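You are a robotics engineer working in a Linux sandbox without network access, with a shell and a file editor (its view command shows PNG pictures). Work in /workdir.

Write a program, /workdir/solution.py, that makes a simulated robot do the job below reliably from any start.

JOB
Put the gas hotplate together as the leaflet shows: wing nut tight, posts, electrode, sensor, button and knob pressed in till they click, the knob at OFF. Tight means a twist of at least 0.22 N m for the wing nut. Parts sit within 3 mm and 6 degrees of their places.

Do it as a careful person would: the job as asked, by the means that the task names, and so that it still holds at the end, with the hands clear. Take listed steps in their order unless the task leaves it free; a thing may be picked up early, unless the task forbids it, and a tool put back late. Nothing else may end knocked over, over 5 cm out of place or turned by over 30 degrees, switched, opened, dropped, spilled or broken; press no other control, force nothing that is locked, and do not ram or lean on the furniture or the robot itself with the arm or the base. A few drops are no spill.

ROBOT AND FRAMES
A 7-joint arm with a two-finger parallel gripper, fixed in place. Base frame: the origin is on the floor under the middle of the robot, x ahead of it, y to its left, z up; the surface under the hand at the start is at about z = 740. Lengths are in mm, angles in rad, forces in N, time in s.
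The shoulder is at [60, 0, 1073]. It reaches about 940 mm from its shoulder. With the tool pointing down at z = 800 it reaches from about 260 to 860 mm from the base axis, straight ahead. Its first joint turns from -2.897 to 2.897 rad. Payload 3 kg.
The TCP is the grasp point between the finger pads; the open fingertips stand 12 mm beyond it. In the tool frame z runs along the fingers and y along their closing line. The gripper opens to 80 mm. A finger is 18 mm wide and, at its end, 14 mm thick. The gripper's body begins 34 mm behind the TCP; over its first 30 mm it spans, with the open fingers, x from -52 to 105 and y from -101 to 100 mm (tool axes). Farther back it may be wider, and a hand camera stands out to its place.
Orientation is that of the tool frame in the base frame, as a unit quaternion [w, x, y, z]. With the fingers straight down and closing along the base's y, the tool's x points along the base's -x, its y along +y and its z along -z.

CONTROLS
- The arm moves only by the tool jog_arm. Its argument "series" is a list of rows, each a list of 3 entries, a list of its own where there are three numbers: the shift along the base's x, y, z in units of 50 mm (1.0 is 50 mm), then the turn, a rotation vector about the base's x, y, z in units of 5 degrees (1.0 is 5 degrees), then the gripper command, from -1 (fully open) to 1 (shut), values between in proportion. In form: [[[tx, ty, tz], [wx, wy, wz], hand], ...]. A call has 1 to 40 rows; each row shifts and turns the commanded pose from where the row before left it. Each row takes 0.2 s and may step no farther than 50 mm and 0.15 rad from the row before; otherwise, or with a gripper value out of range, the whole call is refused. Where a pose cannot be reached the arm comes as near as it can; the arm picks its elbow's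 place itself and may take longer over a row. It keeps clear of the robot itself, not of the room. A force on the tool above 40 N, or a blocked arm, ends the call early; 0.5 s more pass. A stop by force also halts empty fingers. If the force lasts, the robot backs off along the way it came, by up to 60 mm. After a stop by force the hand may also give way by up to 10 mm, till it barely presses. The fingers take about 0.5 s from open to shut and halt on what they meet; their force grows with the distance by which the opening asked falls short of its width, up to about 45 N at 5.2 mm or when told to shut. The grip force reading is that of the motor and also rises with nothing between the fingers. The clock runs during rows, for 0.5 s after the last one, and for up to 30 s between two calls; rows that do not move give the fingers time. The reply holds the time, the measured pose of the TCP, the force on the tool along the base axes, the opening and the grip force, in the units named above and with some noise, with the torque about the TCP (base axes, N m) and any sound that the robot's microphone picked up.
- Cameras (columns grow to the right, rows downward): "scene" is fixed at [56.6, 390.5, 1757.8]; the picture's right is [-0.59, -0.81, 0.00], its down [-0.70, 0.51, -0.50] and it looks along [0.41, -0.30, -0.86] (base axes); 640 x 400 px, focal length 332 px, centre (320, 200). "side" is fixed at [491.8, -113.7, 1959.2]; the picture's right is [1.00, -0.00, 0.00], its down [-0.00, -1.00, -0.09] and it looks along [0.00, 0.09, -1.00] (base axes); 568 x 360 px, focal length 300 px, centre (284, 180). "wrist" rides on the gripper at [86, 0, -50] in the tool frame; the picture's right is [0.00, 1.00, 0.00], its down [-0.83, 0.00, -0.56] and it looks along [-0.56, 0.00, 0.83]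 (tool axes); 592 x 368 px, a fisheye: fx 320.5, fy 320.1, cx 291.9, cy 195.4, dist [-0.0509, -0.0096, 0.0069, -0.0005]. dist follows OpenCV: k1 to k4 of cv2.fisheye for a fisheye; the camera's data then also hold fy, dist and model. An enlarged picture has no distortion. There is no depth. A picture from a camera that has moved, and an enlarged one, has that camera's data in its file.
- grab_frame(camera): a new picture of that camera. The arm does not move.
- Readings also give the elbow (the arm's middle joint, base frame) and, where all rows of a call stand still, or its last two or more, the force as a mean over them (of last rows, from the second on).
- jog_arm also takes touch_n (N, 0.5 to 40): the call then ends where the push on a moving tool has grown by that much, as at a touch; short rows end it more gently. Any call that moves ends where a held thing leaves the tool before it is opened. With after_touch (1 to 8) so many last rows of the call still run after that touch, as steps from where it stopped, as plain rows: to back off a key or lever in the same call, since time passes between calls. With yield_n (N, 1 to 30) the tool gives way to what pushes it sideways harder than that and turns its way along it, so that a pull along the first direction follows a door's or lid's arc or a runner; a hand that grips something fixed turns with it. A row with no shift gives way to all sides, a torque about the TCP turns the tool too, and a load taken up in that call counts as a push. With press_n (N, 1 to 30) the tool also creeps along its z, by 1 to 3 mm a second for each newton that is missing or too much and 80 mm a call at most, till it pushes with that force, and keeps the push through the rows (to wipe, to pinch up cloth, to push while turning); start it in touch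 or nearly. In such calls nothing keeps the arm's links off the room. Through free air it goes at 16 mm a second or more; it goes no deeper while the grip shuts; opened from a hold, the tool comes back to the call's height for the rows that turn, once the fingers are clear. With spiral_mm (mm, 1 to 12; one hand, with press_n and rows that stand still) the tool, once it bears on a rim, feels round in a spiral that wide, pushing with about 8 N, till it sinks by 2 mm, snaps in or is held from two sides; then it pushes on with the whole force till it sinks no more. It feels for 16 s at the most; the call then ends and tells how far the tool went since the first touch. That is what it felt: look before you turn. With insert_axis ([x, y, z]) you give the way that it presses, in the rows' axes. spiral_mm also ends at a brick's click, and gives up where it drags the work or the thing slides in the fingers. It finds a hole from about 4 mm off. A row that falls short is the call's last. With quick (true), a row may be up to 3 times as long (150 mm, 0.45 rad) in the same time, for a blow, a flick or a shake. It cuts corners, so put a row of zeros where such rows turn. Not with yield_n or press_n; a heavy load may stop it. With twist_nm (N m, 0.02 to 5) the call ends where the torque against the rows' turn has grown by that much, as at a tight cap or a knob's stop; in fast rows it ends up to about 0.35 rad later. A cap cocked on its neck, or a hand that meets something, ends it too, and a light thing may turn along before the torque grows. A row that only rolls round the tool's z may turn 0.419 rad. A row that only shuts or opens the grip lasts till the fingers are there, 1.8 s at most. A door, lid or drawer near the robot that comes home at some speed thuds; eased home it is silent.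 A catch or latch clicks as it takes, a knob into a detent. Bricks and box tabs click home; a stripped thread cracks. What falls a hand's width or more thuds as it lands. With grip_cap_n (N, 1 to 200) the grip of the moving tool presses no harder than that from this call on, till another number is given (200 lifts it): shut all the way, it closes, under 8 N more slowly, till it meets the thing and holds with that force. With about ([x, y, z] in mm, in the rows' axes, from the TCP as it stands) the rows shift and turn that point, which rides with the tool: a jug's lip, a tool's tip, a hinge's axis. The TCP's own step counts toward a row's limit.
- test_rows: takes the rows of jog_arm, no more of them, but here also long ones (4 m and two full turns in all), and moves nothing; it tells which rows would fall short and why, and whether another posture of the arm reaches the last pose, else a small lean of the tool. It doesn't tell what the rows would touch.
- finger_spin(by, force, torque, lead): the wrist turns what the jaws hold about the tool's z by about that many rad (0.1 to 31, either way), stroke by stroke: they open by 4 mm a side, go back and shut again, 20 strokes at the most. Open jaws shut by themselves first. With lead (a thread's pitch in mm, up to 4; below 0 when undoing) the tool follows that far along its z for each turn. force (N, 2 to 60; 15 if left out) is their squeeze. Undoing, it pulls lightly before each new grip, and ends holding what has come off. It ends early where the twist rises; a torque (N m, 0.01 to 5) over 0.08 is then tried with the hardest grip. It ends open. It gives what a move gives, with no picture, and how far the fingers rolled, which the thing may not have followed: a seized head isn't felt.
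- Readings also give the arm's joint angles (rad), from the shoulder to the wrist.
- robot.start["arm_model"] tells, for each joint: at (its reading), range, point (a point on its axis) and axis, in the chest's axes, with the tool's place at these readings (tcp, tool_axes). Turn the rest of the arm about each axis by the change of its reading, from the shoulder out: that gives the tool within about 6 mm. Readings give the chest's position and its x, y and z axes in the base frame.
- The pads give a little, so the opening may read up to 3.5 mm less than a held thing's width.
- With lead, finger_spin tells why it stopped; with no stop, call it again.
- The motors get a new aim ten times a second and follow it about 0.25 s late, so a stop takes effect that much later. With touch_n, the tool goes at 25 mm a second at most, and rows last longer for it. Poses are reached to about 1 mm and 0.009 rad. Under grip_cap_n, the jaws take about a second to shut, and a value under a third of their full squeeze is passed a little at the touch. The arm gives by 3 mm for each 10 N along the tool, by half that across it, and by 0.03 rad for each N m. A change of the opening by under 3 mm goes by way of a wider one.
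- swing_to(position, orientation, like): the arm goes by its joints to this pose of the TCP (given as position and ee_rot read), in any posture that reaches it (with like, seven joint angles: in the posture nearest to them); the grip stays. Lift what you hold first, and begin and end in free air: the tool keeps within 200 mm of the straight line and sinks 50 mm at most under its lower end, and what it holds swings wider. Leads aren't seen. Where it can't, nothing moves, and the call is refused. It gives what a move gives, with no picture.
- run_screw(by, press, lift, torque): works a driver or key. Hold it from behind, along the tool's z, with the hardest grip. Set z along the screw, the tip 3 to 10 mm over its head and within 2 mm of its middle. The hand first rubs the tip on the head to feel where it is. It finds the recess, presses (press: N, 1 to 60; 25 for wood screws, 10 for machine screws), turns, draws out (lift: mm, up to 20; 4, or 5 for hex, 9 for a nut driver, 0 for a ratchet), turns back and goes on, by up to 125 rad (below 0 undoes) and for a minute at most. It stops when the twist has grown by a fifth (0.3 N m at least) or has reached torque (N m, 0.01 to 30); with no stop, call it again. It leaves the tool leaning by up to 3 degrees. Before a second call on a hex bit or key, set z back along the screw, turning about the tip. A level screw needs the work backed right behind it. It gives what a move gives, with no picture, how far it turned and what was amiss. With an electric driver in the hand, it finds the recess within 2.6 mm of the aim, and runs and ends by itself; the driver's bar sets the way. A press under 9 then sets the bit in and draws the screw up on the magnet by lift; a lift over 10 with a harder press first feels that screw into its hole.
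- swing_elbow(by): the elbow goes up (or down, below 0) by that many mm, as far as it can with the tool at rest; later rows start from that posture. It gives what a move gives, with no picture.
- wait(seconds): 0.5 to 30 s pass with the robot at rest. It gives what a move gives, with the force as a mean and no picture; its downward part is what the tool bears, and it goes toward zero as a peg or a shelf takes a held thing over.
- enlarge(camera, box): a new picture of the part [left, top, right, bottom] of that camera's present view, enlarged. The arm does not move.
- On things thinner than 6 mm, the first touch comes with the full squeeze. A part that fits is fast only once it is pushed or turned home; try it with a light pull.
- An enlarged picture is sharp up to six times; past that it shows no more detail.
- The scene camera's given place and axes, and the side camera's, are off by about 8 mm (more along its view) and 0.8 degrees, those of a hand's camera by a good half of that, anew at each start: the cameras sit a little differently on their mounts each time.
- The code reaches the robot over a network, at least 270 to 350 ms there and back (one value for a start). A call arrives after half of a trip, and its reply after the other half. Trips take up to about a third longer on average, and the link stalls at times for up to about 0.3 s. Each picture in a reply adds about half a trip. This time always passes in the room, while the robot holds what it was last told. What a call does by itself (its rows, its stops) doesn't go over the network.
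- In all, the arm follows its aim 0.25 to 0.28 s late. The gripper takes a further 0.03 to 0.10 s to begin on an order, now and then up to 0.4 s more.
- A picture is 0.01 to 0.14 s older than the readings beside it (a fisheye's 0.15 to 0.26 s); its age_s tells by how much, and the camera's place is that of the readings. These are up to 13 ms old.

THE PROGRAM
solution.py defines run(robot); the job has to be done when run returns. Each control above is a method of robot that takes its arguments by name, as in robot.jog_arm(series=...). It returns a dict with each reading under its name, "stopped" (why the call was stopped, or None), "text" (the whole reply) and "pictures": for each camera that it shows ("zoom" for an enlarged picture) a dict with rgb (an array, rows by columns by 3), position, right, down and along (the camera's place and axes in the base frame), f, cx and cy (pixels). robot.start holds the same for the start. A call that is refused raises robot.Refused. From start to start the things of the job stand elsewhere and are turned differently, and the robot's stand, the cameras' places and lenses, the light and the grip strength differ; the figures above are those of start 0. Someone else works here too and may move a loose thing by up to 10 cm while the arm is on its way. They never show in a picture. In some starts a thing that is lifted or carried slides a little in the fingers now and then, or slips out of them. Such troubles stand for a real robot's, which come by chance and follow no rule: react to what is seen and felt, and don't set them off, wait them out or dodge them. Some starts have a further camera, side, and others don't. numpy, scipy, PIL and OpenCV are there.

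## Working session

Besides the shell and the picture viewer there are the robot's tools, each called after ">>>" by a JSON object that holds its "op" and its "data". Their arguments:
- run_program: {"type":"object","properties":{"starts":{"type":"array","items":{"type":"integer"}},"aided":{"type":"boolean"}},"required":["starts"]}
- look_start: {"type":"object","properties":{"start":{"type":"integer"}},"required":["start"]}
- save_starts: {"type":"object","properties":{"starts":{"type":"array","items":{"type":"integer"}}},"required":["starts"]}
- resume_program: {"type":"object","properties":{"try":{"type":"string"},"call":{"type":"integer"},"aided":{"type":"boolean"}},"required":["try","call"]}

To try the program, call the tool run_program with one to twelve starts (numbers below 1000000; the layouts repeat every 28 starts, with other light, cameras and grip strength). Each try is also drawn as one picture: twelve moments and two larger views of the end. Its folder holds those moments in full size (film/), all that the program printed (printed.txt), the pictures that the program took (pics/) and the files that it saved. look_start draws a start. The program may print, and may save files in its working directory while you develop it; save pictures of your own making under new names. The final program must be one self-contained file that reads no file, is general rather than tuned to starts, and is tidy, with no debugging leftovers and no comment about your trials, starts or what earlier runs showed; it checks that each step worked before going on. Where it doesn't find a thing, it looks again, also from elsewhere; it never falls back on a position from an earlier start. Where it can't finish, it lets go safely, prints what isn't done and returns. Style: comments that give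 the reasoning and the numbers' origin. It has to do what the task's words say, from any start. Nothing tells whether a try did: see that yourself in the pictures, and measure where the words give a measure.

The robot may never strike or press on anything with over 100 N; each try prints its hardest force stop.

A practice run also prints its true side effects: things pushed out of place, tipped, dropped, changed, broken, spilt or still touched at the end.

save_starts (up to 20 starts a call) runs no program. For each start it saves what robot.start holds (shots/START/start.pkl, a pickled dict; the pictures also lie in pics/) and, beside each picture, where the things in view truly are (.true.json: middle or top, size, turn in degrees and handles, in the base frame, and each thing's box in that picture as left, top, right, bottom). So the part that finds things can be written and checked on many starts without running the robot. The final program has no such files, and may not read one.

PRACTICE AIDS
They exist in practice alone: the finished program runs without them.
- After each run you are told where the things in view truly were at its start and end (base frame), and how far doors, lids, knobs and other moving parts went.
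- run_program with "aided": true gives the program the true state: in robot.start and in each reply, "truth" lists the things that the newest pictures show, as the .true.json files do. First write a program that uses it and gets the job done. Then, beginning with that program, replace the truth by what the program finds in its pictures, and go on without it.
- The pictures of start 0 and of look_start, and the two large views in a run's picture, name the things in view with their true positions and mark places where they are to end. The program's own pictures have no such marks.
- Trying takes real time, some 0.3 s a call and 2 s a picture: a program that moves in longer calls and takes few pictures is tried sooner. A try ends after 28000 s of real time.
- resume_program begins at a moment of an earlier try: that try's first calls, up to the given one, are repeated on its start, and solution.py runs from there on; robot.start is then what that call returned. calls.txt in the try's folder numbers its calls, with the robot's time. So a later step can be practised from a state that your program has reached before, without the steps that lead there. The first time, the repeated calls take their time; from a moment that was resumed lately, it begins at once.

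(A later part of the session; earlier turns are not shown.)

```bash
cd /workdir; cat dev/src/60_parts* dev/src/70_scene*
```

```text
# ---------------------------------------------------------------- the parts
# A part's frame lies on the table under its middle, as the part stands at the start.

class Kind:
    """What a part that stands upright looks like, and the room that it takes."""

    def __init__(self, name, solid, shape, tint, marks, outline=None, details=None, guess_turns=(0,)):
        self.name = name
        self.solid = solid  # points on its surface
        self.shape = shape  # a level outline to search for
        self.tint = tint
        self.marks = marks  # tint, points with more of it, points with less, least contrast, turns to try
        self.outline = outline or (lambda eye: shape)
        self.details = details  # an outline and its tint, which fix the turn exactly
        self.guess_turns = guess_turns
        self.radius = length(solid[:, :2]).max()
        self.middle = np.array([0, 0, shape[0, 2]])

    def guesses(self, view, centre, reach, heading):
        cell = 2.0 if self.radius < 60 else 4.0
        return spot(view, self.shape, self.tint, heading + np.array(self.guess_turns), centre, reach, cell)

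    def refine(self, views, guess):
        """The pose near a guess, and a score that is over 0.3 or so if this part is there."""
        pose, support = fit(views, self.outline, guess, tint=self.tint)
        tint, more, less, least, turns = self.marks
        poses = np.array([pose @ turn(Z, yaw) for yaw in turns])
        contrasts = mean_shade(views, carry(poses, more), tint) - mean_shade(views, carry(poses, less), tint)
        contrasts = np.nan_to_num(contrasts)
        pose = poses[contrasts.argmax()]
        if self.details:
            pose, _ = fit(views, lambda eye: self.details[0], pose, (0.3, 0.3, 0.01, 0.01, 0.01, 5),
                          (1.5, 1, 0.7), self.details[1])
        return pose, support * np.clip(contrasts.max() / least, 0, 1) ** 2


def mean_shade(views, points, tint):
    """The mean tint of each set of points over all views that show them (nan: none does)."""
    shown = [view.colours(points) for view in views]
    count = sum(seen.sum(-1) for _, seen in shown)
    return sum((hues @ tint * seen).sum(-1) for hues, seen in shown) / np.where(count > 0, count, np.nan)


def ring(radius, z, count=12):
    return circle(0, 0, z, radius, count)[:, :3]


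def around(outline, count):
    return np.vstack([placed(turn(Z, 360 / count * k), outline) for k in range(count)])


def block_silhouette(half_length, half_width, height):
    """A block on the table: the foot of each side that faces the eye, the top of the others."""
    def outline(eye):
        top, foot = (rectangle(-half_length, half_length, -half_width, half_width, z, 14) for z in (height, 0))
        facing = np.cross(top[:, 3:], eye - top[:, :3])[:, 2] < 0
        return np.where(facing[:, None], foot, top)
    return outline


def knob_outline(eye):
    """The skirt's edge and the top's, each where it stands out beyond the other."""
    discs = (17.9, 2), (15.1, 21)
    parts = []
    for (radius, z), (other_radius, other_z) in zip(discs, discs[::-1]):
        rim = circle(0, 0, z, radius, 30)
        there = rim[:, :3] + (eye - rim[:, :3]) * (other_z - z) / (eye[2] - z)
        parts.append(rim[length(there[:, :2]) > other_radius + 0.5])
    return np.vstack(parts)


HUB_HOLES = around(circle(21, 0, 27.5, 5, 8), 6)
HUB = Kind("hub", column(29.5, 0, 28), circle(0, 0, 27.5, 29, 40), GREY,
           (-BRIGHT, around(circle(21, 0, 27.5, 2, 4), 6)[:, :3], ring(21, 27.5, 6), 0.25, range(0, 60, 3)),
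           details=(np.vstack([HUB_HOLES, polygon([(*polar(11.5, 30 + 60 * k), 27.5) for k in range(6)], 4)]), None))
COVER = Kind("cover", column(29, 0, 11), circle(0, 0, 10.3, 28.6, 40), GREY,
             (DARK, ring(18, 11), ring(42, 0), 0.25, [0]), details=(circle(0, 0, 10.6, 5.3, 12), None))
NUT_OUTLINE = around(np.vstack([circle(0, 0, 8, 9, 8, 30, 150), segment((11, -2, 15), (18, -2, 15), 4),
                                segment((18, 2, 15), (11, 2, 15), 4)]), 2)
NUT = Kind("wing nut", np.vstack([column(9, 0, 10), shell((-20, -2, 5), (20, 2, 19), 1.4)]),
           circle(0, 0, 8, 9.5, 24), BRASS,
           (BRASS, around(segment((12, 0, 15), (18, 0, 15), 4), 2)[:, :3], ring(17, 5), 0.2, range(0, 180, 3)),
           details=(np.vstack([NUT_OUTLINE, circle(0, 0, 10, 4.2, 12)]), None))
BUTTON = Kind("button", column(9, 0, 16), circle(0, 0, 10, 10, 24), RED,
              (RED, ring(4, 16), ring(22, 0), 0.35, [0]), lambda eye: silhouette(eye, 9, 0, 15.5))
KNOB = Kind("knob", np.vstack([column(18, 0, 5), column(15, 0, 22)]), circle(0, 0, 18, 16, 30), DARK,
            (BRIGHT, segment((4, 0, 22), (12, 0, 22), 5)[:, :3], ring(8, 22), 0.4, range(0, 360, 2)),
            knob_outline, (rectangle(1.5, 13.5, -1.2, 1.2, 22.2, 6), BRIGHT))
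# Pegs stand 12 or 14 mm deep in their rack, whose top is 22 mm above the table.
POST = Kind("post", column(8, 10, 86), circle(0, 0, 85, 6, 20), GREY,
            (GREY, ring(2.5, 86, 6), ring(20, 22), 0.2, [0]), lambda eye: silhouette(eye, 7.6, 60, 83, False),
            (circle(0, 0, 86, 5, 16), None))
ELECTRODE = Kind("electrode", np.vstack([column(6.3, 8, 54), column(1.5, 54, 63)]),
                 circle(0, 0, 45, 6.5, 20), STEEL, (STEEL, ring(3.5, 48, 6), ring(20, 22), 0.4, [0]),
                 lambda eye: silhouette(eye, 6.3, 22, 51))
SENSOR = Kind("sensor", np.vstack([column(5.7, 8, 50), column(2, 50, 64)]),
              circle(0, 0, 40, 6, 20), RED, (RED, ring(4, 40, 6), ring(20, 22), 0.15, [0]),
              lambda eye: silhouette(eye, 5.7, 22, 45))
PEGS = (POST, ELECTRODE, SENSOR)
RACK_PLACES = ((SENSOR, -90), (ELECTRODE, -45), (POST, 0), (POST, 45), (POST, 90))
RACK = Kind("rack", shell((-116, -25, 21), (116, 25, 22), 1.4), rectangle(-116, 116, -26, 26, 17, 30), WARM,
            (GREY, np.array([(-45, 0, 45), (0, 0, 85), (45, 0, 85), (90, 0, 85)]),
             np.array([(-90, 0, 38), (-110, 0, 22), (-70, 0, 22)]), 0.35, (0, 180)),
            block_silhouette(115, 25, 22), guess_turns=range(0, 180, 4))
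RAILS = [((-133, y - 5, 21), (133, y + 5, 22)) for y in (-40.4, 18)]
TRAY = Kind("tray", np.vstack([shell(*box, 1.4) for box in RAILS + [((-137, -60, 7), (137, 60, 8))]]),
            rectangle(-137, 137, -60, 60, 7, 30), WARM,
            (BRIGHT, np.vstack([shell((-120, y, 22), (120, y, 22), 10) for y in (-40.4, 18)]),
             np.vstack([shell((-120, y, 8), (120, y, 8), 10) for y in (-50, -30, 8, 28)]), 0.08, (0, 180)),
            block_silhouette(136.5, 59.5, 8), guess_turns=range(0, 180, 4))
PLATE_TOP, PLATE_SEAT = 14.0, 92.0  # its thickness, and how far it is raised when on the posts
HANDLES = around(rectangle(151.5, 207.5, -12.4, 12.4, 20, 6), 2)
PLATE = Kind("plate", np.vstack([column(140.5, 13, PLATE_TOP)] + [
                 shell((x - 34, -12, 23), (x + 34, 12, 24), 1.4) for x in (-174, 174)]),
             circle(0, 0, 10, 140.2, 120), DARK,
             (WARM, around(segment((160, 0, 24), (200, 0, 24)), 2)[:, :3], ring(180, 0, 24), 0.15, range(180)),
             details=(HANDLES, WARM))
# The leaflet leans back from its foot: an A3 sheet, 0.56 mm back for each mm up.
SHEET = np.array([(0, 214, 0), (0, -214, 0), (146, -214, 260), (146, 214, 260)], float)
LEAFLET = Kind("leaflet", shell((0, -216, 0), (298, 216, 0), 1.4) @ [[0.49, 0, 0.87], [0, 1, 0], [0, 0, 1]],
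               np.vstack([segment((30, 214, 2), (0, 214, 2), 20), segment((0, 214, 2), (0, -214, 2), 80),
                          segment((0, -214, 2), (30, -214, 2), 20)]), GREY,
               (BRIGHT, shell((5, -200, 9), (5, 200, 9), 20), shell((-20, -200, 0), (-20, 200, 0), 20), 0.3, [0]),
               lambda eye: polygon(SHEET * [0.6, 1, 0.6], 24)[np.r_[:48, 72:96]], guess_turns=range(-40, 41, 2))


class Arm:
    """A burner arm. Its frame is at the bar's middle: x runs away from the spigot, z to the ports."""
    name = "burner arm"
    HALF = np.array([49.0, 7.0, 6.0])
    SPIGOT = move(-42.5, 0, -6) @ turn(X, 180)
    spigot = carry(SPIGOT, column(4, 0, 11))
    solid = np.vstack([shell(-HALF, HALF, 1.4), spigot])
    radius, middle = 50.0, np.zeros(3)
    PORTS = np.vstack([circle(x, y, 5.7, 0.95, 4) for x in np.linspace(-26, 42, 12) for y in (-2.25, 2.25)])

    @staticmethod
    def uppermost(pose):
        """The roll about x (0, 90, 180 or 270) that takes z to the face that looks up."""
        return round(np.degrees(np.arctan2(-pose[2, 1], pose[2, 2])) / 90) % 4 * 90

    @staticmethod
    def half_height(roll):
        return 7.0 if roll % 180 else 6.0

    def levelled(self, pose):
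        """The pose rolled till its uppermost face is level across, as level fingers will hold it."""
        top = pose @ turn(X, self.uppermost(pose))
        return pose @ turn(X, -np.degrees(np.arctan2(top[2, 1], top[2, 2])))

    def fit_face(self, views, pose, slack, sigmas=(8, 6, 4, 2.5, 1.5, 1, 0.7)):
        """The sides mirror the table, so only the top stands out; its sheen ends 2.3 mm down the edges."""
        roll = self.uppermost(pose)
        high = self.half_height(roll)
        face = placed(turn(X, roll), rectangle(-48.5, 48.5, high - 12.9, 12.9 - high, high - 2.3, 12))
        return fit(views, lambda eye: face, pose, slack, sigmas, STEEL)

    def fit_ports(self, views, pose):
        return fit(views, lambda eye: self.PORTS, pose, (2, 2, 3, 5, 3, 2), (3, 2, 1.5, 1, 0.7, 0.7), -BRIGHT)

    def guesses(self, view, centre, reach, heading):
        """An arm's top may be 12 to 34 mm above the table: the guesses slide along the line of sight."""
        shape = rectangle(-48, 48, -6, 6, 18, 40)[np.r_[:40, 40:80:2, 80:120, 120:160:2]]
        found = []
        for score, pose in spot(view, shape, STEEL, heading + np.arange(0, 180, 5), centre, reach):
            top = carry(pose, (0, 0, 18))
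            sight = (view.pose[:3, 3] - top) / (view.pose[2, 3] - top[2])
            found += [(score, upright(*(top + sight * (z - 18) - 4 * Z), yaw_of(pose))) for z in (12, 29)]
        return found

    def refine(self, views, guess):
        """Fits the top face, then tells by the ports or the spigot which way round the arm lies."""
        pose, support = self.fit_face(views, guess, (9, 9, 9, 0.01, 12, 12))
        roll = self.uppermost(pose)
        top = self.levelled(pose) @ turn(X, roll) @ move(z=self.half_height(roll))
        inside, outside = (carry(top, [(x, side * y, -2) for x in range(-40, 41, 10) for side in (-1, 1)])
                           for y in (3, 14))
        contrast = mean_shade(views, inside, STEEL) - mean_shade(views, outside, STEEL)
        support *= np.clip(np.nan_to_num(contrast) / 0.07, 0, 1) * max(view.colours(inside)[1].mean() for view in views)
        ends = [top, top @ turn(Z, 180)]
        pose, ports = max((self.fit_ports(views, end @ move(z=-6)) for end in ends), key=lambda f: f[1])
        if ports > 0.45:
            return self.levelled(pose), support
        ways = [end @ move(z=-self.half_height(roll)) @ turn(X, -roll) for end in ends for roll in (90, 180, 270)]
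        ways += [way @ move(-9) for way in ways[1::3]]  # a spigot on top may have passed for the bar's end
        pose = max(ways, key=lambda way: self.brass(views, way))
        pose = self.fit_face(views, pose, (3, 1, 1, 0.01, 1, 1), (3, 2, 1, 0.7))[0]
        # A rail of the tray has much the same outline, but neither ports nor brass.
        return pose, support * np.clip(0.4 + self.brass(views, pose) / 0.15, 0.4, 1)

    def brass(self, views, pose):
        """How clearly brass shows where the spigot should."""
        spots = carry(self.SPIGOT, np.vstack([ring(1.5, z, 3) for z in (3, 6, 9)]))
        signs = []
        for view in views:
            shown = spots[~behind_box(carry(inverse(pose), view.pose[:3, 3]), spots, -self.HALF, self.HALF)]
            if len(shown):
                here, beside = (mean_shade([view], carry(pose, shown + shift), BRASS) for shift in (0, 14 * X))
                signs.append(np.nan_to_num(here - beside))
        return np.mean(signs or [0])


ARM = Arm()


# ---------------------------------------------------------------- where everything is

class Part:
    def __init__(self, kind, pose):
        self.kind, self.pose = kind, pose
        self.fitted = False  # it is in its place on the hotplate
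        self.flat = False  # an arm that is known to lie level
        self.doubted = False
        self.fallen = False  # it left the fingers at this pose, and has not been found since

    @property
    def centre(self):
        return carry(self.pose, self.kind.middle)


LOOSE = ((LEAFLET, 1), (PLATE, 1), (RACK, 1), (TRAY, 1), (HUB, 1), (COVER, 1), (KNOB, 1), (BUTTON, 1), (NUT, 1),
         (ARM, 6))
TABLE_HALF = np.array([360.0, 618.0])
FOUND = 0.3  # parts score 0.4 to 0.9 where they are, other things less than 0.2


class Scene:
    """Finds the things on the table and keeps track of them."""

    def __init__(self, hand, eye):
        self.hand, self.eye = hand, eye
        self.drum = self.table = None
        self.parts = []
        self.room = HeightMap()

    def all(self, kind):
        return [part for part in self.parts if part.kind is kind]

    def one(self, kind):
        """The next loose part of a kind; the table is searched again if none is known."""
        for _ in range(3):
            loose = [part for part in self.all(kind) if not part.fitted]
            if loose:
                return loose[0]
            self.survey()
        raise Trouble(f"no {kind.name} is to be seen")

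    def map(self, but=None, floor=TABLE):
        world = HeightMap()
        np.maximum(self.room.heights, floor, out=world.heights)
        world.add(carry(self.drum, DRUM_SOLID))
        for part in self.parts:
            if part.fallen:  # it may even stand on end, anywhere near
                world.add(column(120, 115, 115) + (*part.centre[:2], TABLE))
            elif part is not but:
                world.add(carry(part.pose, part.kind.solid))
        return world

    def from_above(self, target):
        """Sides to look from: straight above, else ever more from the robot's side."""
        home = np.degrees(np.arctan2(-target[1], -target[0]))
        return [(home, 0), (home, 12), (home + 60, 20), (home - 60, 20), (home, 25), (home + 180, 15), (home, 40)]

    def wide_view(self, world, x, y, height):
        target = carry(self.drum, (x, y, 0))
        self.eye.aim(world, target + 100 * Z, height - 100, self.from_above(target),
                     yaw_of(self.drum) + np.array([0, -20, 20, -45, 45]))
        return self.eye.picture()

    def find_drum(self):
        """Finds the drum from high up, then the table's edges and the leaflet, the only tall thing."""
        unknown = HeightMap()
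        unknown.heights[:] = TABLE + 260
        for x, y in ((560, 0), (480, -350), (480, 350), (650, 0)):
            self.eye.aim(unknown, (x, y, TABLE + 300), 340, [(180, 0), (180, 15)], [0])
            self.drum = spot_drum(self.eye.picture())
            if self.drum is not None:
                break
        else:
            raise Trouble("the drum is not to be seen")
        views = []
        for y in (350, -150):
            target = carry(self.drum, (-60, y, 320))
            self.eye.aim(unknown, target, 280, self.from_above(target), [yaw_of(self.drum)])
            views.append(self.eye.picture())
        self.find_table(views)
        self.parts += self.search(LEAFLET, views, 1, reach=600)

    def find_table(self, views):
        """Past the table's far and left edges are walls, past the right one a bench."""
        edge = rectangle(-TABLE_HALF[0], TABLE_HALF[0], -TABLE_HALF[1], TABLE_HALF[1], 0, 80)
        guesses = [self.drum @ move(x, y) for x in (20, 120) for y in (-60, 60, 180)]
        self.table, support = max((fit(views, lambda eye: edge, guess, (80, 80, 0.01, 0.01, 0.01, 4),
                                       (20, 14, 9, 6, 4, 2.5), WARM) for guess in guesses), key=lambda f: f[1])
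        if support < 0.25:
            raise Trouble("the table's edges are not to be seen")
        x, y, _ = np.moveaxis(carry(inverse(self.table), self.room.places()), -1, 0)
        self.room.heights[y < -TABLE_HALF[1] - 170] = TABLE + 150
        self.room.heights[(x > TABLE_HALF[0] + 10) | (y > TABLE_HALF[1] + 10)] = TABLE + 2000

    def calibrate(self):
        """Five views of the drum from all round tell both its place and how the camera sits."""
        world, centre, views = self.map(floor=TABLE + 90), carry(self.drum, (-35, 0, 45)), []
        for yaw, tilt, distance in ((-90, 25, 260), (0, 0, 330), (0, 35, 250), (90, 25, 260), (160, 0, 250)):
            yaw += yaw_of(self.drum)
            self.eye.aim(world, centre + 50 * Z * (tilt == 0), distance - 50 * (tilt == 0), [(yaw + 180, tilt)],
                         yaw + np.array([0, -25, 25]), blind=True)
            views.append(self.eye.picture(centre, 190))
        self.drum, support, self.eye.mount = fit(views, drum_outline, self.drum, (20, 20, 0.3, 0.01, 0.01, 5),
                                                 (12, 9, 6, 4, 2.5, 1.5, 1, 1, 0.7), mount=self.eye.mount)
        if support < 0.5:
            raise Trouble("the drum could not be measured")

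    def screen(self, view, kind):
        """Blanks the tall things, which hide parts and have patterns that could pass for them."""
        for solid in DRUM_HULLS:
            view.hide(carry(self.drum, solid))
        for part in self.parts:
            if (part.kind is LEAFLET and kind is not LEAFLET) or (part.kind in PEGS and kind is ARM):
                view.hide(carry(part.pose, part.kind.solid[::37]))

    def clashes(self, part, others):
        """Is it off the table, or just another thing seen once more?"""
        if (np.abs(carry(inverse(self.table), part.centre)[:2]) > TABLE_HALF - 8).any():
            return True
        for other in others:
            x, y, _ = carry(inverse(other.pose), part.centre)
            if other.kind is TRAY and part.kind is ARM and abs(x) < 110 and abs(y) < 55:
                top = carry(inverse(other.pose) @ part.pose, np.outer(np.linspace(-45, 45, 10), X)) + 7 * Z
                rails = np.min([np.abs(top[:, 1] - low[1] - 5) for low, _ in RAILS], 0) < 7
                if np.mean(top[:, 2] < np.where(rails, 26, 14)) > 0.3:  # it would lie in the wood
                    return True
            elif other.kind is ARM and part.kind is ARM:
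                offset = carry(turn(Z, -yaw_of(other.pose)), part.centre - other.centre)
                if abs(offset[0]) < 60 and abs(offset[1]) < 9 and abs(other.pose[:3, 0] @ part.pose[:3, 0]) > 0.9:
                    return True
            elif other.kind is not ARM and other.kind.radius < 40 and np.hypot(x, y) < other.kind.radius + 4:
                return True
        return False

    def search(self, kind, views, wanted, centre=None, reach=270, but=None):
        """The parts of a kind that show best in these views, leaving out those already known."""
        known, found, guesses = [part for part in self.parts if part is not but], [], []
        for view in views:
            self.screen(view, kind)
            middle, window = (view.pose[:3, 3], reach) if centre is None else (centre, reach + kind.radius + 10)
            guesses += kind.guesses(view, middle, window, yaw_of(self.drum))
        guesses = [Part(kind, guess) for _, guess in sorted(guesses, key=lambda g: -g[0])
                   if centre is None or length(guess[:2, 3] - centre[:2]) < reach]
        for part in [guess for guess in guesses if not self.clashes(guess, known)][:14 * wanted]:
            if any(score > 0.45 and length(part.centre - other.centre) < 20 for score, other in found):
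                continue
            seeing = [view for view in views if view.colours(part.centre[None])[1][0]]
            seeing.sort(key=lambda view: length(view.pose[:2, 3] - part.centre[:2]))
            if seeing:
                part.pose, score = kind.refine(seeing[:3], part.pose)
                found.append((score, part))
        kept = []
        for score, part in sorted(found, key=lambda f: -f[0]):
            if score > FOUND and len(kept) < wanted and not self.clashes(part, known + kept):
                kept.append(part)
        return kept

    def survey(self):
        """Looks over the whole table, in two rows of five views, for all that is still loose."""
        world, views = self.map(floor=TABLE + 90), []
        rows = np.linspace(110 - TABLE_HALF[1], TABLE_HALF[1] - 240, 5)
        jitter = np.random.uniform(-25, 25, 2) * (len(self.parts) > 1)  # a second survey sees it from elsewhere
        for x, y in [(-230, y) for y in rows] + [(70, y) for y in rows[::-1]]:
            try:
                place = carry(inverse(self.drum) @ self.table, (x + jitter[0], y + jitter[1], 0))
                views.append(self.wide_view(world, *place[:2], 360))
            except Trouble:
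                continue
        self.take_stock(views)

    @staticmethod
    def stays(part, views):
        pose, support = fit(views, part.kind.outline, part.pose, tint=part.kind.tint)
        return support > 0.2 and length(carry(pose, part.kind.middle) - part.centre) < 6

    def take_stock(self, views):
        self.parts = [part for part in self.parts
                      if part.fitted or part.kind is LEAFLET or (part.kind is RACK and self.stays(part, views))]
        for kind, count in LOOSE:
            if len(self.all(kind)) < count:
                self.parts += self.search(kind, views, count - len(self.all(kind)))
            for rack in self.all(RACK) if kind is RACK else []:
                for peg, x in RACK_PLACES:
                    guess = rack.pose @ move(x)
                    views.sort(key=lambda view: length(view.pose[:2, 3] - guess[:2, 3]))
                    if peg.refine(views[:2], guess)[1] > 0.1:
                        self.parts.append(Part(peg, guess))

    def close_views(self, part):
        """A view from above; for an arm, whose height is not known, one from each side."""
        world, centre, kind = self.map(but=part), part.centre, part.kind
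        if kind is not ARM:
            self.eye.aim(world, centre, 170 + 1.1 * kind.radius, self.from_above(centre))
            return [self.eye.picture(centre, kind.radius + 35)]
        views, yaw = [], yaw_of(part.pose)
        sides = [[(yaw + side + off, tilt) for off, tilt in ((0, 20), (45, 25), (-45, 25), (0, 6))]
                 + self.from_above(centre)[::-1] for side in (90, -90)]
        for choices in sides:
            taken = self.eye.aim(world, centre, 210, choices)
            sides[1][:] = [side for side in sides[1] if length(np.subtract(polar(side[1], side[0]),
                                                                           polar(taken[1], taken[0]))) > 18]
            views.append(self.eye.picture(centre, 80))
        return views

    def locate(self, kind, choose=None):
        """Measures a loose part from close by. If it has been moved, looks round it, then everywhere."""
        for attempt in range(5):
            part = self.one(kind) if choose is None else choose()
            found = []
            if not part.fallen:
                views = self.close_views(part)
                found = self.search(kind, views, 1, part.centre, 20, but=part)
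            if found:
                part.pose = found[0].pose
                if kind is ARM:
                    self.lay_flat(part, views)
                return part
            if attempt % 2 == 0:
                x, y, _ = carry(inverse(self.drum), part.centre)
                found = self.search(kind, [self.wide_view(self.map(), x, y, 330)], 1, part.centre, 130, but=part)
            if found:
                part.pose, part.fallen = found[0].pose, False
            else:
                self.survey()
        raise Trouble(f"the {kind.name} cannot be made out")

    def still_there(self, part):
        """A last look from just above the grip, since someone may have moved the part meanwhile."""
        if part.doubted:  # it was measured again after such a look, and had not moved
            part.doubted = False
            return True
        view = self.eye.picture(part.centre, part.kind.radius + 25)
        if part.kind is not ARM:
            pose, support = fit([view], part.kind.outline, part.pose, tint=part.kind.tint)
        elif abs(part.pose[2, 0]) < 0.9:
            pose, support = ARM.fit_face([view], part.pose, (3, 1, 1, 0.01, 1, 1))
        else:
            return True
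        part.doubted = support < 0.2 or length(carry(pose, part.kind.middle) - part.centre) > 3
        return not part.doubted

    def check_drum(self):
        """Looks down into the drum, follows it if it has shifted, and returns that view."""
        centre = carry(self.drum, (-25, 0, 60))
        self.eye.aim(self.map(), centre + 40 * Z, 250, self.from_above(centre))
        view = self.eye.picture(centre, 175)
        drum, support = fit([view], drum_outline, self.drum, sigmas=(9, *FINE))
        shift, spin = difference(drum, self.drum)
        if support > 0.4 and (length(shift) > 1.2 or length(spin) > 0.6):
            for part in self.parts:
                if part.fitted:
                    part.pose = drum @ inverse(self.drum) @ part.pose
            self.drum = drum
        return view

    def check_plate(self, plate):
        """Measures the plate on the posts, and the drum by its panel; returns where the plate belongs."""
        centre = carry(self.drum, (-30, 0, 100))
        self.eye.aim(self.map(), centre + 40 * Z, 300, self.from_above(centre))
        view = self.eye.picture(centre, 215)
        pose, support = fit([view], PLATE.outline, plate.pose, sigmas=(12, 9, *FINE))
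        if support < 0.4:
            plate.fitted = False
            raise Trouble("the plate does not lie on the posts")
        plate.pose, _ = fit([view], lambda eye: HANDLES, pose, (0.01, 0.01, 0.01, 0.01, 0.01, 5), tint=WARM)
        drum, support = fit([view], lambda eye: PANEL[PANEL[:, 0] < -160], self.drum, (9, 9, 0.01, 0.01, 0.01, 0.01))
        if support > 0.4 and length(difference(drum, self.drum)[0]) > 1.5:
            self.drum = drum
        return self.drum @ upright(0, 0, PLATE_SEAT, -90)

    def lay_flat(self, part, views):
        """An arm on its side or back, with only level ground under it, lies flat on that."""
        roll, world = ARM.uppermost(part.pose), self.map(but=part)
        ground = world.under(carry(part.pose, ARM.solid[::7]))
        level = np.median(ground) + ARM.half_height(roll)
        part.flat = roll != 0 and np.ptp(ground) < 2 and abs(part.pose[2, 3] - level) < 5 and abs(part.pose[2, 0]) < 0.1
        if part.flat:
            guess = upright(*part.pose[:2, 3], level, yaw_of(part.pose)) @ turn(X, -roll)
            slack = (3, 3, 0.01, 0.01, 0.01, 3) if roll == 180 else (3, 0.01, 3, 0.01, 3, 0.01)
            part.pose = ARM.fit_face(views, guess, slack)[0]
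```

```bash
cd /workdir; cat dev/src/80_moves*
```

```text
# ---------------------------------------------------------------- picking up and putting down

# A grip is the tool's pose on the part. It is taken at pose, in the posture start, and brings the part to
# target, in the posture end.
Transfer = namedtuple("Transfer", "cost grip pose start target end opening askew", defaults=(80, False))


SLIDE = 5.5  # how far a part may slide down between the pads and still be held


def tip_depth(lean):
    """How far the lowest corner of a leaning finger lies below the TCP."""
    return 12 * np.cos(np.radians(lean)) + 9 * abs(np.sin(np.radians(lean)))


def grips_from_above(height, yaws=range(0, 360, 15), leans=(0,)):
    """Tool poses in a part's frame, each with a cost; a lean gains reach but is second best."""
    return [(move(z=height + tip_depth(lean) - 12) @ pointing_down(yaw, lean), abs(lean) / 6)
            for lean in leans for yaw in yaws]


def any_way_round(pose, step=15):
    return np.array([pose @ turn(Z, yaw) for yaw in range(0, 360, step)])


class Mover:
    """Carries parts from where they lie to where they are wanted."""

    def __init__(self, hand, eye, scene):
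        self.hand, self.eye, self.scene = hand, eye, scene
        self.held = self.grip = self.origin = None

    def obstacles(self, part):
        """The map without the part itself; only an arm's spigot can be in the hand's way."""
        world = self.scene.map(but=part)
        if part.kind is ARM:
            world.add(carry(part.pose, ARM.spigot))
        return world

    def plan(self, part, grips, width, targets, surcharge=0.0):
        """The easiest pair of a grip and a target, or None if the hand has no room for any."""
        grips, costs = (np.array(column) for column in zip(*grips))
        world, poses = self.obstacles(part), part.pose @ grips
        starts, effort = self.hand.rate(world, poses, width + 9)
        best = self.pair(part, grips, poses, starts, costs + effort, width, targets, surcharge)[0]
        return best and best._replace(opening=self.room_to_open(world, best.pose, width))

    def pair(self, part, grips, poses, starts, costs, width, targets, surcharge):
        """Adds to each grip's cost that of its easiest target; returns the best transfer and its grip's index."""
        world, best, index = self.scene.map(but=part), None, None
        costs = costs + 0.2 * length(starts - self.hand.q)
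        for k in np.argsort(costs)[:60]:
            if not costs[k] + np.min(surcharge) + 0.7 < (best.cost if best else np.inf):
                break
            ends, total = self.hand.rate(world, targets @ grips[k], width + 9)
            total += costs[k] + surcharge + 0.15 * length(ends - starts[k])
            j = total.argmin()
            if total[j] < (best.cost if best else np.inf):
                best, index = Transfer(total[j], grips[k], poses[k], starts[k], targets[j], ends[j]), k
        return best, index

    def plan_askew(self, arm, width, targets, surcharge):
        """For an arm that is hemmed in or far out: the fingers come down askew and off centre.

        Shutting then sweeps the bar to the middle and into line, from up to about 60 degrees off.
        Few such poses are free, so the best of many random ones are improved step by step.
        """
        roll, kin = ARM.uppermost(arm.pose), self.hand.kin
        bar, half = arm.pose @ turn(X, roll), ARM.half_height(roll)
        world, others = self.scene.map(), self.scene.map(but=arm)
        outline = carry(turn(X, -roll), ARM.solid[::40])

        def build(choices):
            place, skew, pitch, tip, offset, lift, opening, side = choices.T
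            poses, grips = np.tile(np.eye(4), (2, len(choices), 1, 1))
            for stack, angles in ((poses, (skew + 180 * (side > 0), pitch, tip)),
                                  (grips, (180 * (side > 0), pitch, 0 * tip))):
                stack[:, :3, :3] = Rotation.from_euler("ZYX", np.stack(angles, 1), True).as_matrix() * [-1, 1, -1]
            slope = np.abs(poses[:, 2, 1])
            height = tip_depth(pitch) + slope * (opening / 2 + 14) + lift - half
            poses[:, :3, 3] = grips[:, :3, 3] = np.stack([place, 0 * place, height], 1)
            poses[:, :2, 3] += (offset * (opening / 2 - 8))[:, None] * poses[:, :2, 1]
            bite = 2 * half - lift - slope * (opening / 2 + 20)  # how far the higher pad reaches down the bar
            touch = np.abs(place) + 9 / np.cos(np.radians(skew)) + 6 * np.abs(np.tan(np.radians(skew)))
            swept = carry(bar @ poses @ inverse(grips), outline + 3 * Z)
            cost = (np.abs(skew) / 25 + np.abs(offset) * opening / 30 + np.abs(tip) / 8 + np.abs(pitch) / 40
                    + np.maximum(8 - bite, 0) ** 2 / 4 + np.maximum(touch - 42, 0) ** 2 / 20
                    + 6 * (swept[..., 2] < others.under(swept)).mean(1))
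            shutting = np.concatenate([finger_points(opening * share, TIP) for share in (0, 0.33, 0.66)], 1)
            cost += 20 * ~others.clears(carry(bar @ poses, shutting), 0, 0)
            return bar @ poses, turn(X, roll) @ grips, opening, cost

        def score(choices):
            poses, _, opening, cost = build(choices)
            fingers, palm = carry(poses, finger_points(opening)[:, ::2]), carry(poses, PALM[::2])
            for points, aside, above, toll in ((fingers, 2, 1, 10), (fingers, 4, 1, 2), (palm, 6, 3, 10), (palm, 10, 7, 3)):
                lack = np.maximum(above - world.headroom(points, aside), 0)
                cost += toll * ((lack > 0) + lack / 50)
            spare = kin.spare_reach(poses)
            return cost + np.maximum(30 - spare, 0) ** 2 / 80 + 15 * (spare < 7)

        low, high = np.array([(-44, -66, -50, -10, -1, 1.5, 20, -1), (44, 66, 50, 10, 1, 7, 80, 1)])
        choices = np.random.uniform(low, high, (16, 1000, 8))
        choices = np.concatenate([batch[np.argsort(score(batch))[:8]] for batch in choices])
        for spread in np.geomspace(0.15, 0.02, 20):
            noise = np.random.normal(0, spread, (8, *choices.shape)) * (np.arange(8) > 0)[:, None, None]
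            trials = np.clip(choices + noise * (high - low), low, high)
            scores = score(trials.reshape(-1, 8)).reshape(8, -1)
            choices = trials[scores.argmin(0), np.arange(len(choices))]
        poses, grips, openings, costs = build(choices)
        starts, effort = self.hand.rate(world, poses, openings)
        best, k = self.pair(arm, grips, poses, starts, np.where(costs < 20, costs + effort, np.inf),
                            width, targets, surcharge)
        self.debug = best and (choices[k], costs[k], effort[k], np.isfinite(effort).sum())
        return best and best._replace(opening=openings[k], askew=True)

    @staticmethod
    def room_to_open(world, pose, width):
        """The widest of a few openings that crowds the fingers no more than the narrowest."""
        openings = np.minimum(width + np.array([26, 18, 13, 9]), 80)
        return openings[world.crowding(np.array([pose] * 4), openings).argmin()]

    def hover(self, world, pose, q, height):
        above = move(z=height) @ pose
        self.hand.travel(world, above, self.hand.kin.solve(above[None], q[None], 10, 0)[0][0])

    def grasp(self, part, transfer, width):
        """Comes down on a part and shuts; the width read shows whether it is between the pads."""
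        hand, pose = self.hand, transfer.pose
        hand.set_opening(transfer.opening)
        self.hover(self.scene.map(), pose, transfer.start, 55)
        if not self.scene.still_there(part):
            raise Trouble(f"the {part.kind.name} has been moved")
        if not hand.go(pose, step=6, touch_n=5):
            raise Trouble(f"the fingers met something at the {part.kind.name}")
        # Shutting centres the part between the pads and squares it to them; the rest of the offset stays.
        shift, spin = difference(inverse(pose) @ hand.pose, np.eye(4))
        self.grip = transfer.grip @ move(shift[0], 0, shift[2]) @ turn(Y, spin[1])
        if transfer.askew:  # a gentle pinch shoves nothing aside; the full squeeze comes above the drum's rim
            hand.set_opening(0, grip_cap_n=6)
            hand.rise(90 if hand.width > width - 2 else 0, step=6)
        hand.set_opening(0, grip_cap_n=200)
        if abs(hand.width - width) > 2:
            hand.go(pose, step=6, touch_n=3)
            hand.set_opening(transfer.opening)
            raise Trouble(f"the fingers missed the {part.kind.name}")
        self.held, self.origin = part, (pose, transfer.start)
        # It may slide down in the fingers, or swing down where it is pinched near one end.
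        solid = carry(inverse(self.grip), part.kind.solid[::23])
        hand.load = np.vstack([solid + 10 * Z] + [move(z=length(solid).max())[None, :3, 3]] * transfer.askew)
        hand.held_width = hand.width
        self.scene.parts.remove(part)

    def fetch(self, part, transfer, width, height):
        """Picks a part up and holds it this high over its target; returns the tool's pose at the target."""
        if transfer is None:
            raise Trouble(f"the hand has no room to take the {part.kind.name}")
        self.grasp(part, transfer, width)
        if not transfer.askew:
            self.hand.reach(move(z=25) @ self.hand.aim, step=5)
        goal = transfer.target @ self.grip
        # The part may have slid down in the fingers, so the last 25 mm go by touch.
        self.hover(self.scene.map(), goal, transfer.end, height + 25)
        self.lower(move(z=height) @ goal, 3, beyond=0, step=5)
        return goal

    def lower(self, goal, force, beyond=3, step=2):
        """Goes down till the force has grown by that much; returns how far above goal that was."""
        self.hand.go(move(z=-beyond) @ goal, step=step, touch_n=force)
        return self.hand.pose[2, 3] - goal[2, 3]

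    def feel_for_hole(self, goal, force):
        """Lets the robot search in a spiral with what bears on a rim; returns the height left."""
        self.hand.go(self.hand.aim, settle=6, press_n=force, spiral_mm=5, insert_axis=[0, 0, -1])
        return self.hand.pose[2, 3] - goal[2, 3]

    def insert(self, goal, forces):
        """Lowers a part that may rub in its hole, or miss it by a little; True if it is home.

        A part that has slid down in the fingers is home that much sooner, and firm there.
        """
        before = np.inf
        for force in forces:
            gap = self.lower(goal, force)
            if gap < 1.2 or (gap < SLIDE and before - gap < 0.6):
                return True
            before = gap
        return gap < SLIDE or self.feel_for_hole(goal, forces[-1]) < SLIDE

    def feel_height(self, top, force=2):
        """Touches a level surface with the shut fingertips; returns how far above that pose it lies."""
        hand, world = self.hand, self.scene.map()
        grips, costs = (np.array(column) for column in zip(*grips_from_above(12, leans=(0, 20, -20))))
        q, effort = hand.rate(world, move(z=3) @ top @ grips, 0)
        k = (costs + effort + 0.5 * length(q - hand.q)).argmin()
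        hand.set_opening(0)
        self.hover(world, top @ grips[k], q[k], 16)
        gap = self.lower(top @ grips[k], force, beyond=4 + force, step=1.5)
        hand.rise(force + 2, step=1.5)
        hand.rise(25, step=12)
        return gap

    def let_go(self, pose, width, fitted=False):
        """Opens, rises clear and notes that the part now lies at this pose."""
        part, hand = self.held, self.hand
        part.pose, part.fitted, self.held = pose, fitted, None
        hand.release(self.room_to_open(self.scene.map(), hand.pose, width))
        self.scene.parts.append(part)
        hand.rise(55, step=12)

    def recover(self):
        """After trouble: puts back what is held, and brings the hand clear."""
        hand = self.hand
        if self.held is not None and hand.load is not None:
            pose, q = self.origin
            hand.rise(25, step=8)
            self.hover(self.scene.map(), pose, q, 25)
            self.lower(pose, 3, step=4)
            self.let_go(pose @ inverse(self.grip), hand.width)
        else:
            if self.held is not None:
                self.held.pose, self.held.fallen = hand.pose @ inverse(self.grip), True
                self.scene.parts.append(self.held)
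            self.held = None
            hand.release(max(hand.opening, min(hand.width + 10, 80)))
            hand.rise(50, step=12)
```

```bash
cd /workdir; cat dev/src/85_steps* dev/src/90_run*
```

```text
# ---------------------------------------------------------------- the leaflet's steps

# How each pressed part is held: the TCP's height on it and the width read. Then how far it is raised
# from its place at the start to its seat, and how far above that it first meets its socket or stem.
Fit = namedtuple("Fit", "height width raised entry leans")
PEG_LEANS = (0, 10, -10, 20, -20, 30, -30)
PRESSED = {ELECTRODE: Fit(46, 12.0, 19.8, 15, PEG_LEANS), SENSOR: Fit(43, 10.8, 19.8, 15, PEG_LEANS),
           POST: Fit(75, 15.6, 14.0, 13, PEG_LEANS), BUTTON: Fit(17, 18.0, 60.3, 13, PEG_LEANS),
           KNOB: Fit(15, 35.8, 60.2, 13, PEG_LEANS)}
HANDLE_WIDTH = 22.0
ARM_WIDTHS = {0: 12.8, 90: 12.0, 180: 12.8, 270: 12.0}  # as read between the pads, by the face that is up


def arm_grips(roll, leans, places):
    """Grips from the side of one face, leaning along the bar; the fingertips stop short of the far face."""
    return [(turn(X, roll) @ move(place, 0, tip_depth(lean) - ARM.half_height(roll) + short)
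             @ pointing_down(yaw, lean), abs(lean) / 30 + abs(place) / 40 + (short - 2) / 2)
            for short in (2, 5) for place in places for yaw in (0, 180) for lean in leans]


class Assembly:
    def __init__(self, robot):
        self.hand = Hand(robot)
        self.eye = Eye(self.hand)
        self.scene = Scene(self.hand, self.eye)
        self.mover = Mover(self.hand, self.eye, self.scene)

    def look_round(self):
        self.scene.find_drum()
        self.scene.calibrate()
        self.scene.survey()

    def fit_hub(self):
        """The hub's hexagon has its corners between the holes; the holes must face the saddles."""
        mover, hub = self.mover, self.scene.locate(HUB)
        # The palm would meet the stud, so the hub is held by its top and drops the last 3 mm.
        targets = any_way_round(self.scene.drum @ upright(0, 0, 22 + 3, 30), 60)
        transfer = mover.plan(hub, grips_from_above(31), 58.3, move(z=4) @ targets)
        goal = move(z=-4) @ mover.fetch(hub, transfer, 58.3, 66)
        # The hexagon is 10 mm high.
        if mover.lower(goal, 4, beyond=0, step=3) > 3 and mover.lower(goal, 8, beyond=0) > 3:
            if mover.feel_for_hole(goal, 6) > 3:
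                raise Trouble("the hub does not go onto the hexagon")
        mover.let_go(move(z=-7) @ transfer.target, 58.3, fitted=True)

    def free_seats(self):
        seats = [self.scene.drum @ turn(Z, bearing) @ move(63.5, 0, 56.5) for bearing in ARM_BEARINGS]
        taken = [arm.centre for arm in self.scene.all(ARM) if arm.fitted]
        return np.array([seat for seat in seats if all(length(seat[:3, 3] - centre) > 20 for centre in taken)])

    def next_arm(self):
        """One that has fallen or is on the plate, which has to be free for the others; else the nearest."""
        self.scene.one(ARM)
        return min((arm for arm in self.scene.all(ARM) if not arm.fitted),
                   key=lambda arm: (not arm.fallen, not self.on_plate(arm), length(arm.centre[:2])))

    def fit_arm(self):
        """Brings one arm to a seat, by way of the plate where it has to be turned over.

        Level fingers cannot roll a bar that lies on the table. So it is taken with the hand leaning
        along it, stood on its end on the plate, and taken again from the side of its ports.
        """
        arm = self.scene.locate(ARM, self.next_arm)
        for _ in range(4):
            purpose, transfer, width = self.plan_arm(arm)
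            if purpose == "seat":
                return self.seat_arm(arm, transfer, width)
            goal = self.mover.fetch(arm, transfer, width, 12)
            gap = self.mover.lower(goal, 1.5, beyond=8, step=1.5)
            if gap > 14 or (purpose == "stand" and abs(gap) > 6):
                raise Trouble("the arm met the plate at the wrong height")
            self.mover.let_go(transfer.target, width + 14)
            if purpose == "bed":
                arm = self.scene.locate(ARM, self.next_arm)
        raise Trouble("the arm cannot be brought to its seat")

    def plan_arm(self, arm):
        """The next move of an arm: to a seat, onto its end, or just to the plate, where there is room."""
        plan, roll = self.mover.plan, ARM.uppermost(arm.pose)
        if abs(arm.pose[2, 0]) > 0.9:
            roll, grips = 0, self.standing_grips(arm.pose)
        else:
            grips = arm_grips(roll, (0, 12, -12, 24, -24, 35, -35, 45, -45), range(-22 if roll else -33, 34, 11))
        width, options = ARM_WIDTHS[roll], []

        def best():
            return min((option for option in options if option[1]), key=lambda o: o[1].cost, default=(None, None))

        def wanting(cost):
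            return best()[1] is None or best()[1].cost > cost

        if roll == 0:
            options.append(("seat", plan(arm, grips, width, self.free_seats())))
        elif arm.flat:
            options.append(("stand", plan(arm, grips, width, *self.stands(arm))))
        # One more move is worth about as much as working near a joint's end or close to other things.
        if wanting(6) and not (self.on_plate(arm) and arm.flat and best()[1]):
            options.append(("bed", plan(arm, grips, width, self.beds(roll), 5)))
        if wanting(10) and not self.on_plate(arm):
            options.append(("bed", self.mover.plan_askew(arm, width, self.beds(roll), 6)))
        return *best(), width

    def on_plate(self, arm):
        return length(arm.centre - self.scene.one(PLATE).centre) < 130

    def beds(self, roll):
        """An arm lying on the plate; ports up, it rests on its spigot and its far end."""
        rest = move(z=11.5) @ turn(Y, 6.6) if roll == 0 else move(z=ARM.half_height(roll)) @ turn(X, -roll)
        plate = self.scene.one(PLATE).pose
        return any_way_round(plate @ move(z=PLATE_TOP), 20) @ rest

    @staticmethod
    def standing_grips(pose):
        """Grips on the upper half of a standing arm, from the side of its ports and a little above."""
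        up = np.sign(pose[2, 0])
        grips = arm_grips(0, (-15, 15, -25, 25, -40, 40), (16 * up,))
        return [(grip, cost) for grip, cost in grips[:len(grips) // 2] if (pose @ grip)[2, 2] < 0]

    def stands(self, arm):
        """An arm on either end on the plate, each with the cost of taking it from there to a seat."""
        world, plate = self.scene.map(but=arm), self.scene.one(PLATE)
        spot = upright(*plate.pose[:2, 3], TABLE + PLATE_TOP + 49, yaw_of(self.scene.drum)) @ move(-40)
        stands, costs = [], []
        for end in (90, -90):
            poses = any_way_round(spot) @ turn(Y, end)
            best = np.inf
            for grip, cost in self.standing_grips(poses[0]):
                # With no seat for this grip, the arm can still be laid down and taken once more.
                onward = min(self.hand.rate(world, self.free_seats() @ grip, 22)[1].min(), 4)
                best = np.minimum(best, self.hand.rate(world, poses @ grip, 22)[1] + cost + onward)
            stands += list(poses[np.isfinite(best)])
            costs += list(best[np.isfinite(best)])
        if not stands:
            raise Trouble("there is no room to stand an arm on the plate")
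        return np.array(stands), np.array(costs)

    def seat_arm(self, arm, transfer, width):
        mover = self.mover
        goal = mover.fetch(arm, transfer, width, 40)  # high enough to clear the stud, should it have slid
        if not mover.insert(goal, (4, 7, 10)):
            raise Trouble("the spigot does not go into the hub")
        mover.let_go(transfer.target, width, fitted=True)
        pose, support = ARM.fit_ports([self.scene.check_drum()], arm.pose)
        shift, spin = difference(pose, arm.pose)
        if support < 0.4 or length(shift) > 2.5 or length(spin) > 5:
            arm.fitted = False
            raise Trouble("the arm does not lie in its seat")

    def fit_cover(self):
        mover, cover = self.mover, self.scene.locate(COVER)
        transfer = mover.plan(cover, grips_from_above(15), 57.3, any_way_round(self.scene.drum @ move(z=62.5)))
        goal = mover.fetch(cover, transfer, 57.3, 30)
        if not mover.insert(goal, (4, 7, 10)):
            raise Trouble("the cover does not go down on the arms")
        mover.let_go(transfer.target, 57.3, fitted=True)

    def fit_nut(self):
        """The nut is held by its body, set on the stud and spun down until it turns too hard."""
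        mover, hand, nut = self.mover, self.hand, self.scene.locate(NUT)
        targets = any_way_round(self.scene.drum @ move(z=73.5))
        transfer = mover.plan(nut, grips_from_above(14, (0, 180)), 16.6, targets)
        goal = mover.fetch(nut, transfer, 16.6, 22)
        # The thread takes hold 9 mm above the cover; higher up, the nut stands on the stud's tip.
        gap = mover.lower(goal, 3, beyond=-6, step=1.5)
        if not 6.5 < gap < 12 + SLIDE:
            raise Trouble("the wing nut does not meet the stud")
        hand.load = None
        for _ in range(8):
            reply = hand.note(hand.robot.finger_spin(by=25, force=20, torque=0.35, lead=1.25))
            hand.aim, hand.opening = hand.pose, hand.width
            if "too hard" in reply["text"]:
                break
        travel = gap - (hand.pose[2, 3] - goal[2, 3])
        self.dbg_nut = travel
        mover.let_go(transfer.target, 30, fitted=True)
        if "too hard" not in reply["text"] or travel < 6.5:
            raise Trouble("the wing nut is not tight on the cover")

    def press_in(self, kind, place):
        """Presses a part into its socket or onto its stem, a little harder each time, till it clicks."""
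        mover, hand, how = self.mover, self.hand, PRESSED[kind]
        part = self.scene.locate(kind)
        seat = self.scene.drum @ move(*place, how.raised)
        # The knob's pointer runs along its x, and OFF is printed on the side away from the drum.
        targets = (seat @ turn(Z, 180))[None] if kind is KNOB else any_way_round(seat)
        transfer = mover.plan(part, grips_from_above(how.height, leans=how.leans), how.width, targets)
        goal = mover.fetch(part, transfer, how.width, how.entry + 6)
        hand.snapped = False
        for force in (5, 8, 10):
            gap = mover.lower(goal, force, beyond=2 + force / 3, step=1.5)
            if gap > SLIDE + 2 and not hand.snapped:
                gap = mover.feel_for_hole(goal, force)
                goal = move(*(hand.pose - goal)[:2, 3]) @ goal
            if hand.snapped:
                break
        if not hand.snapped and gap > SLIDE + 2:
            raise Trouble(f"the {kind.name} does not go in")
        mover.let_go(transfer.target, how.width, fitted=True)
        # Held fingers add friction; a press from above does not.
        for force in (10, 14, 20):
            if not hand.snapped:
                mover.feel_height(transfer.target @ move(z=kind.solid[:, 2].max()), force)
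        if not hand.snapped:
            raise Trouble(f"the {kind.name} does not click")
        self.scene.check_drum()

    def plate_path(self, plate):
        """Poses of the plate from the table to the posts, with its +x handle in the hand; and step sizes.

        It weighs 10 N, and the pads hold only a quarter of the moment that it has about a handle. So it
        goes like a wheelbarrow: tipped up on the other handle, drawn to the nearest post, levered over
        that, and slid on till the ring on its underside can drop round all three posts.
        """
        frame = self.scene.drum @ turn(Z, -90)

        def tipped(pose, tilt):
            pose = pose @ move(-203, 0, 11) @ turn(Y, -tilt) @ move(203, 0, -11)
            feet = carry(pose, [(-133, 0, 0), (-203, 0, 11)])[:, 2] - (0, 5)  # the ring, the handle's rounded end
            return move(z=TABLE - feet.min()) @ pose

        def on_post(tilt, contact):
            return frame @ move(-107, 0, 100) @ turn(Y, -tilt) @ move(-contact, 0, -6)

        # At 14 degrees the handle is above the drum's rim; from then on the underside stays 25 mm over the post.
        path = [(tipped(plate, tilt), 10) for tilt in (0, 5, 14)]
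        for share, tilt, place in ((0.4, 21, -275), (0.9, 28, -150), (1, 36, -85)):
            shift, spin = difference(frame @ move(place), plate)
            aside = (1 - share) * (shift @ frame[:3, 1])
            path.append((tipped(frame @ move(place, -aside) @ turn(Z, (share - 1) * spin[2]), tilt), 12))
        # At 36 degrees the underside clears the drum's rim and meets the post 34 mm behind its middle.
        path += [(on_post(36, -34.5), 6)] + [(on_post(tilt, -30), 6) for tilt in (30, 23, 16, 9)]
        return path + [(on_post(9, -107), 5), (on_post(4, -107), 2), (on_post(0, -107), 2)]

    def take_plate(self, plate, path):
        """Grips the +x handle in the way that lets the arm follow the whole path most easily."""
        hand, world = self.hand, self.scene.map()
        grips = np.array([move(place) @ grip for place in (180, 192)
                          for grip, _ in grips_from_above(14, (0, 180), range(-30, 31, 10))])
        starts, costs = hand.rate(world, plate.pose @ grips, 34)
        q, worst = starts, np.zeros(len(grips))
        for pose in path:
            q, solved = hand.kin.solve(pose @ grips, q, 20, 0.1)
            worst = np.maximum(worst, np.where(solved, hand.kin.strain(q), np.inf))
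        k = (costs + worst + (grips[:, 0, 3] - 180) / 12).argmin()
        self.dbg_plate = costs, worst
        if np.isinf(costs[k] + worst[k]):
            raise Trouble("the hand has no room to take the plate")
        pose = plate.pose @ grips[k]
        opening = self.mover.room_to_open(world, pose, HANDLE_WIDTH + 3)
        self.mover.grasp(plate, Transfer(0, grips[k], pose, starts[k], None, None, opening), HANDLE_WIDTH)

    def fit_plate(self):
        scene, hand, mover = self.scene, self.hand, self.mover
        if not any(plate.fitted for plate in scene.all(PLATE)):
            plate = scene.locate(PLATE)
            if plate.pose[:3, 0] @ scene.drum[:3, 1] > 0:
                plate.pose = plate.pose @ turn(Z, 180)
            path = self.plate_path(plate.pose)
            self.take_plate(plate, [pose for pose, _ in path])
            for done, (pose, step) in enumerate(path):
                if not hand.go(pose @ mover.grip, step=step):
                    hand.go(*(pose @ mover.grip for pose, _ in path[done::-1]), step=8)
                    mover.let_go(path[0][0], HANDLE_WIDTH)
                    raise Trouble("the plate was stopped on its way")
                self.watch_plate()
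            mover.let_go(path[-1][0], HANDLE_WIDTH, fitted=True)
        self.centre_plate(scene.all(PLATE)[0])

    def centre_plate(self, plate):
        """The ring leaves some play, and may have come down on a post: looks, corrects, and feels."""
        scene, mover = self.scene, self.mover
        for _ in range(4):
            seat = scene.check_plate(plate)
            shift, spin = difference(seat, plate.pose)
            if length(shift[:2]) < 1.8 and abs(spin[2]) < 3:
                tops = [scene.drum @ move(*socket, PLATE_SEAT + PLATE_TOP) for socket in POST_SOCKETS]
                if all(abs(mover.feel_height(top)) < 2.5 for top in tops):
                    return
            self.take_plate(plate, [seat])
            self.hand.go(seat @ mover.grip, step=1, settle=2)
            mover.let_go(seat, HANDLE_WIDTH, fitted=True)
        raise Trouble("the plate does not settle on the posts")

    def watch_plate(self):
        pass
def leaflet_steps(job):
    steps = [("survey", job.look_round), ("hub", job.fit_hub)]
    steps += [(f"burner arm {count}", job.fit_arm) for count in range(1, 7)]
    steps += [("cover", job.fit_cover), ("wing nut", job.fit_nut)]
    pressed = [(ELECTRODE, WHITE_SOCKET), (SENSOR, COPPER_SOCKET), *((POST, socket) for socket in POST_SOCKETS),
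               (BUTTON, SPARK_STEM), (KNOB, VALVE_SHAFT)]
    steps += [(kind.name, partial(job.press_in, kind, place)) for kind, place in pressed]
    return steps + [("plate", job.fit_plate)]


def achieve(job, name, step):
    for _ in range(6):
        try:
            step()
            print(f"{name}: done")
            return True
        except Trouble as trouble:
            print(f"{name}: {trouble}")
            job.mover.recover()
    return False


def run(robot):
    job = Assembly(robot)
    steps = leaflet_steps(job)
    while steps and achieve(job, *steps[0]):
        del steps[0]
    job.hand.rise(100)
    if steps:
        print("Not done:", ", ".join(name for name, _ in steps))
```

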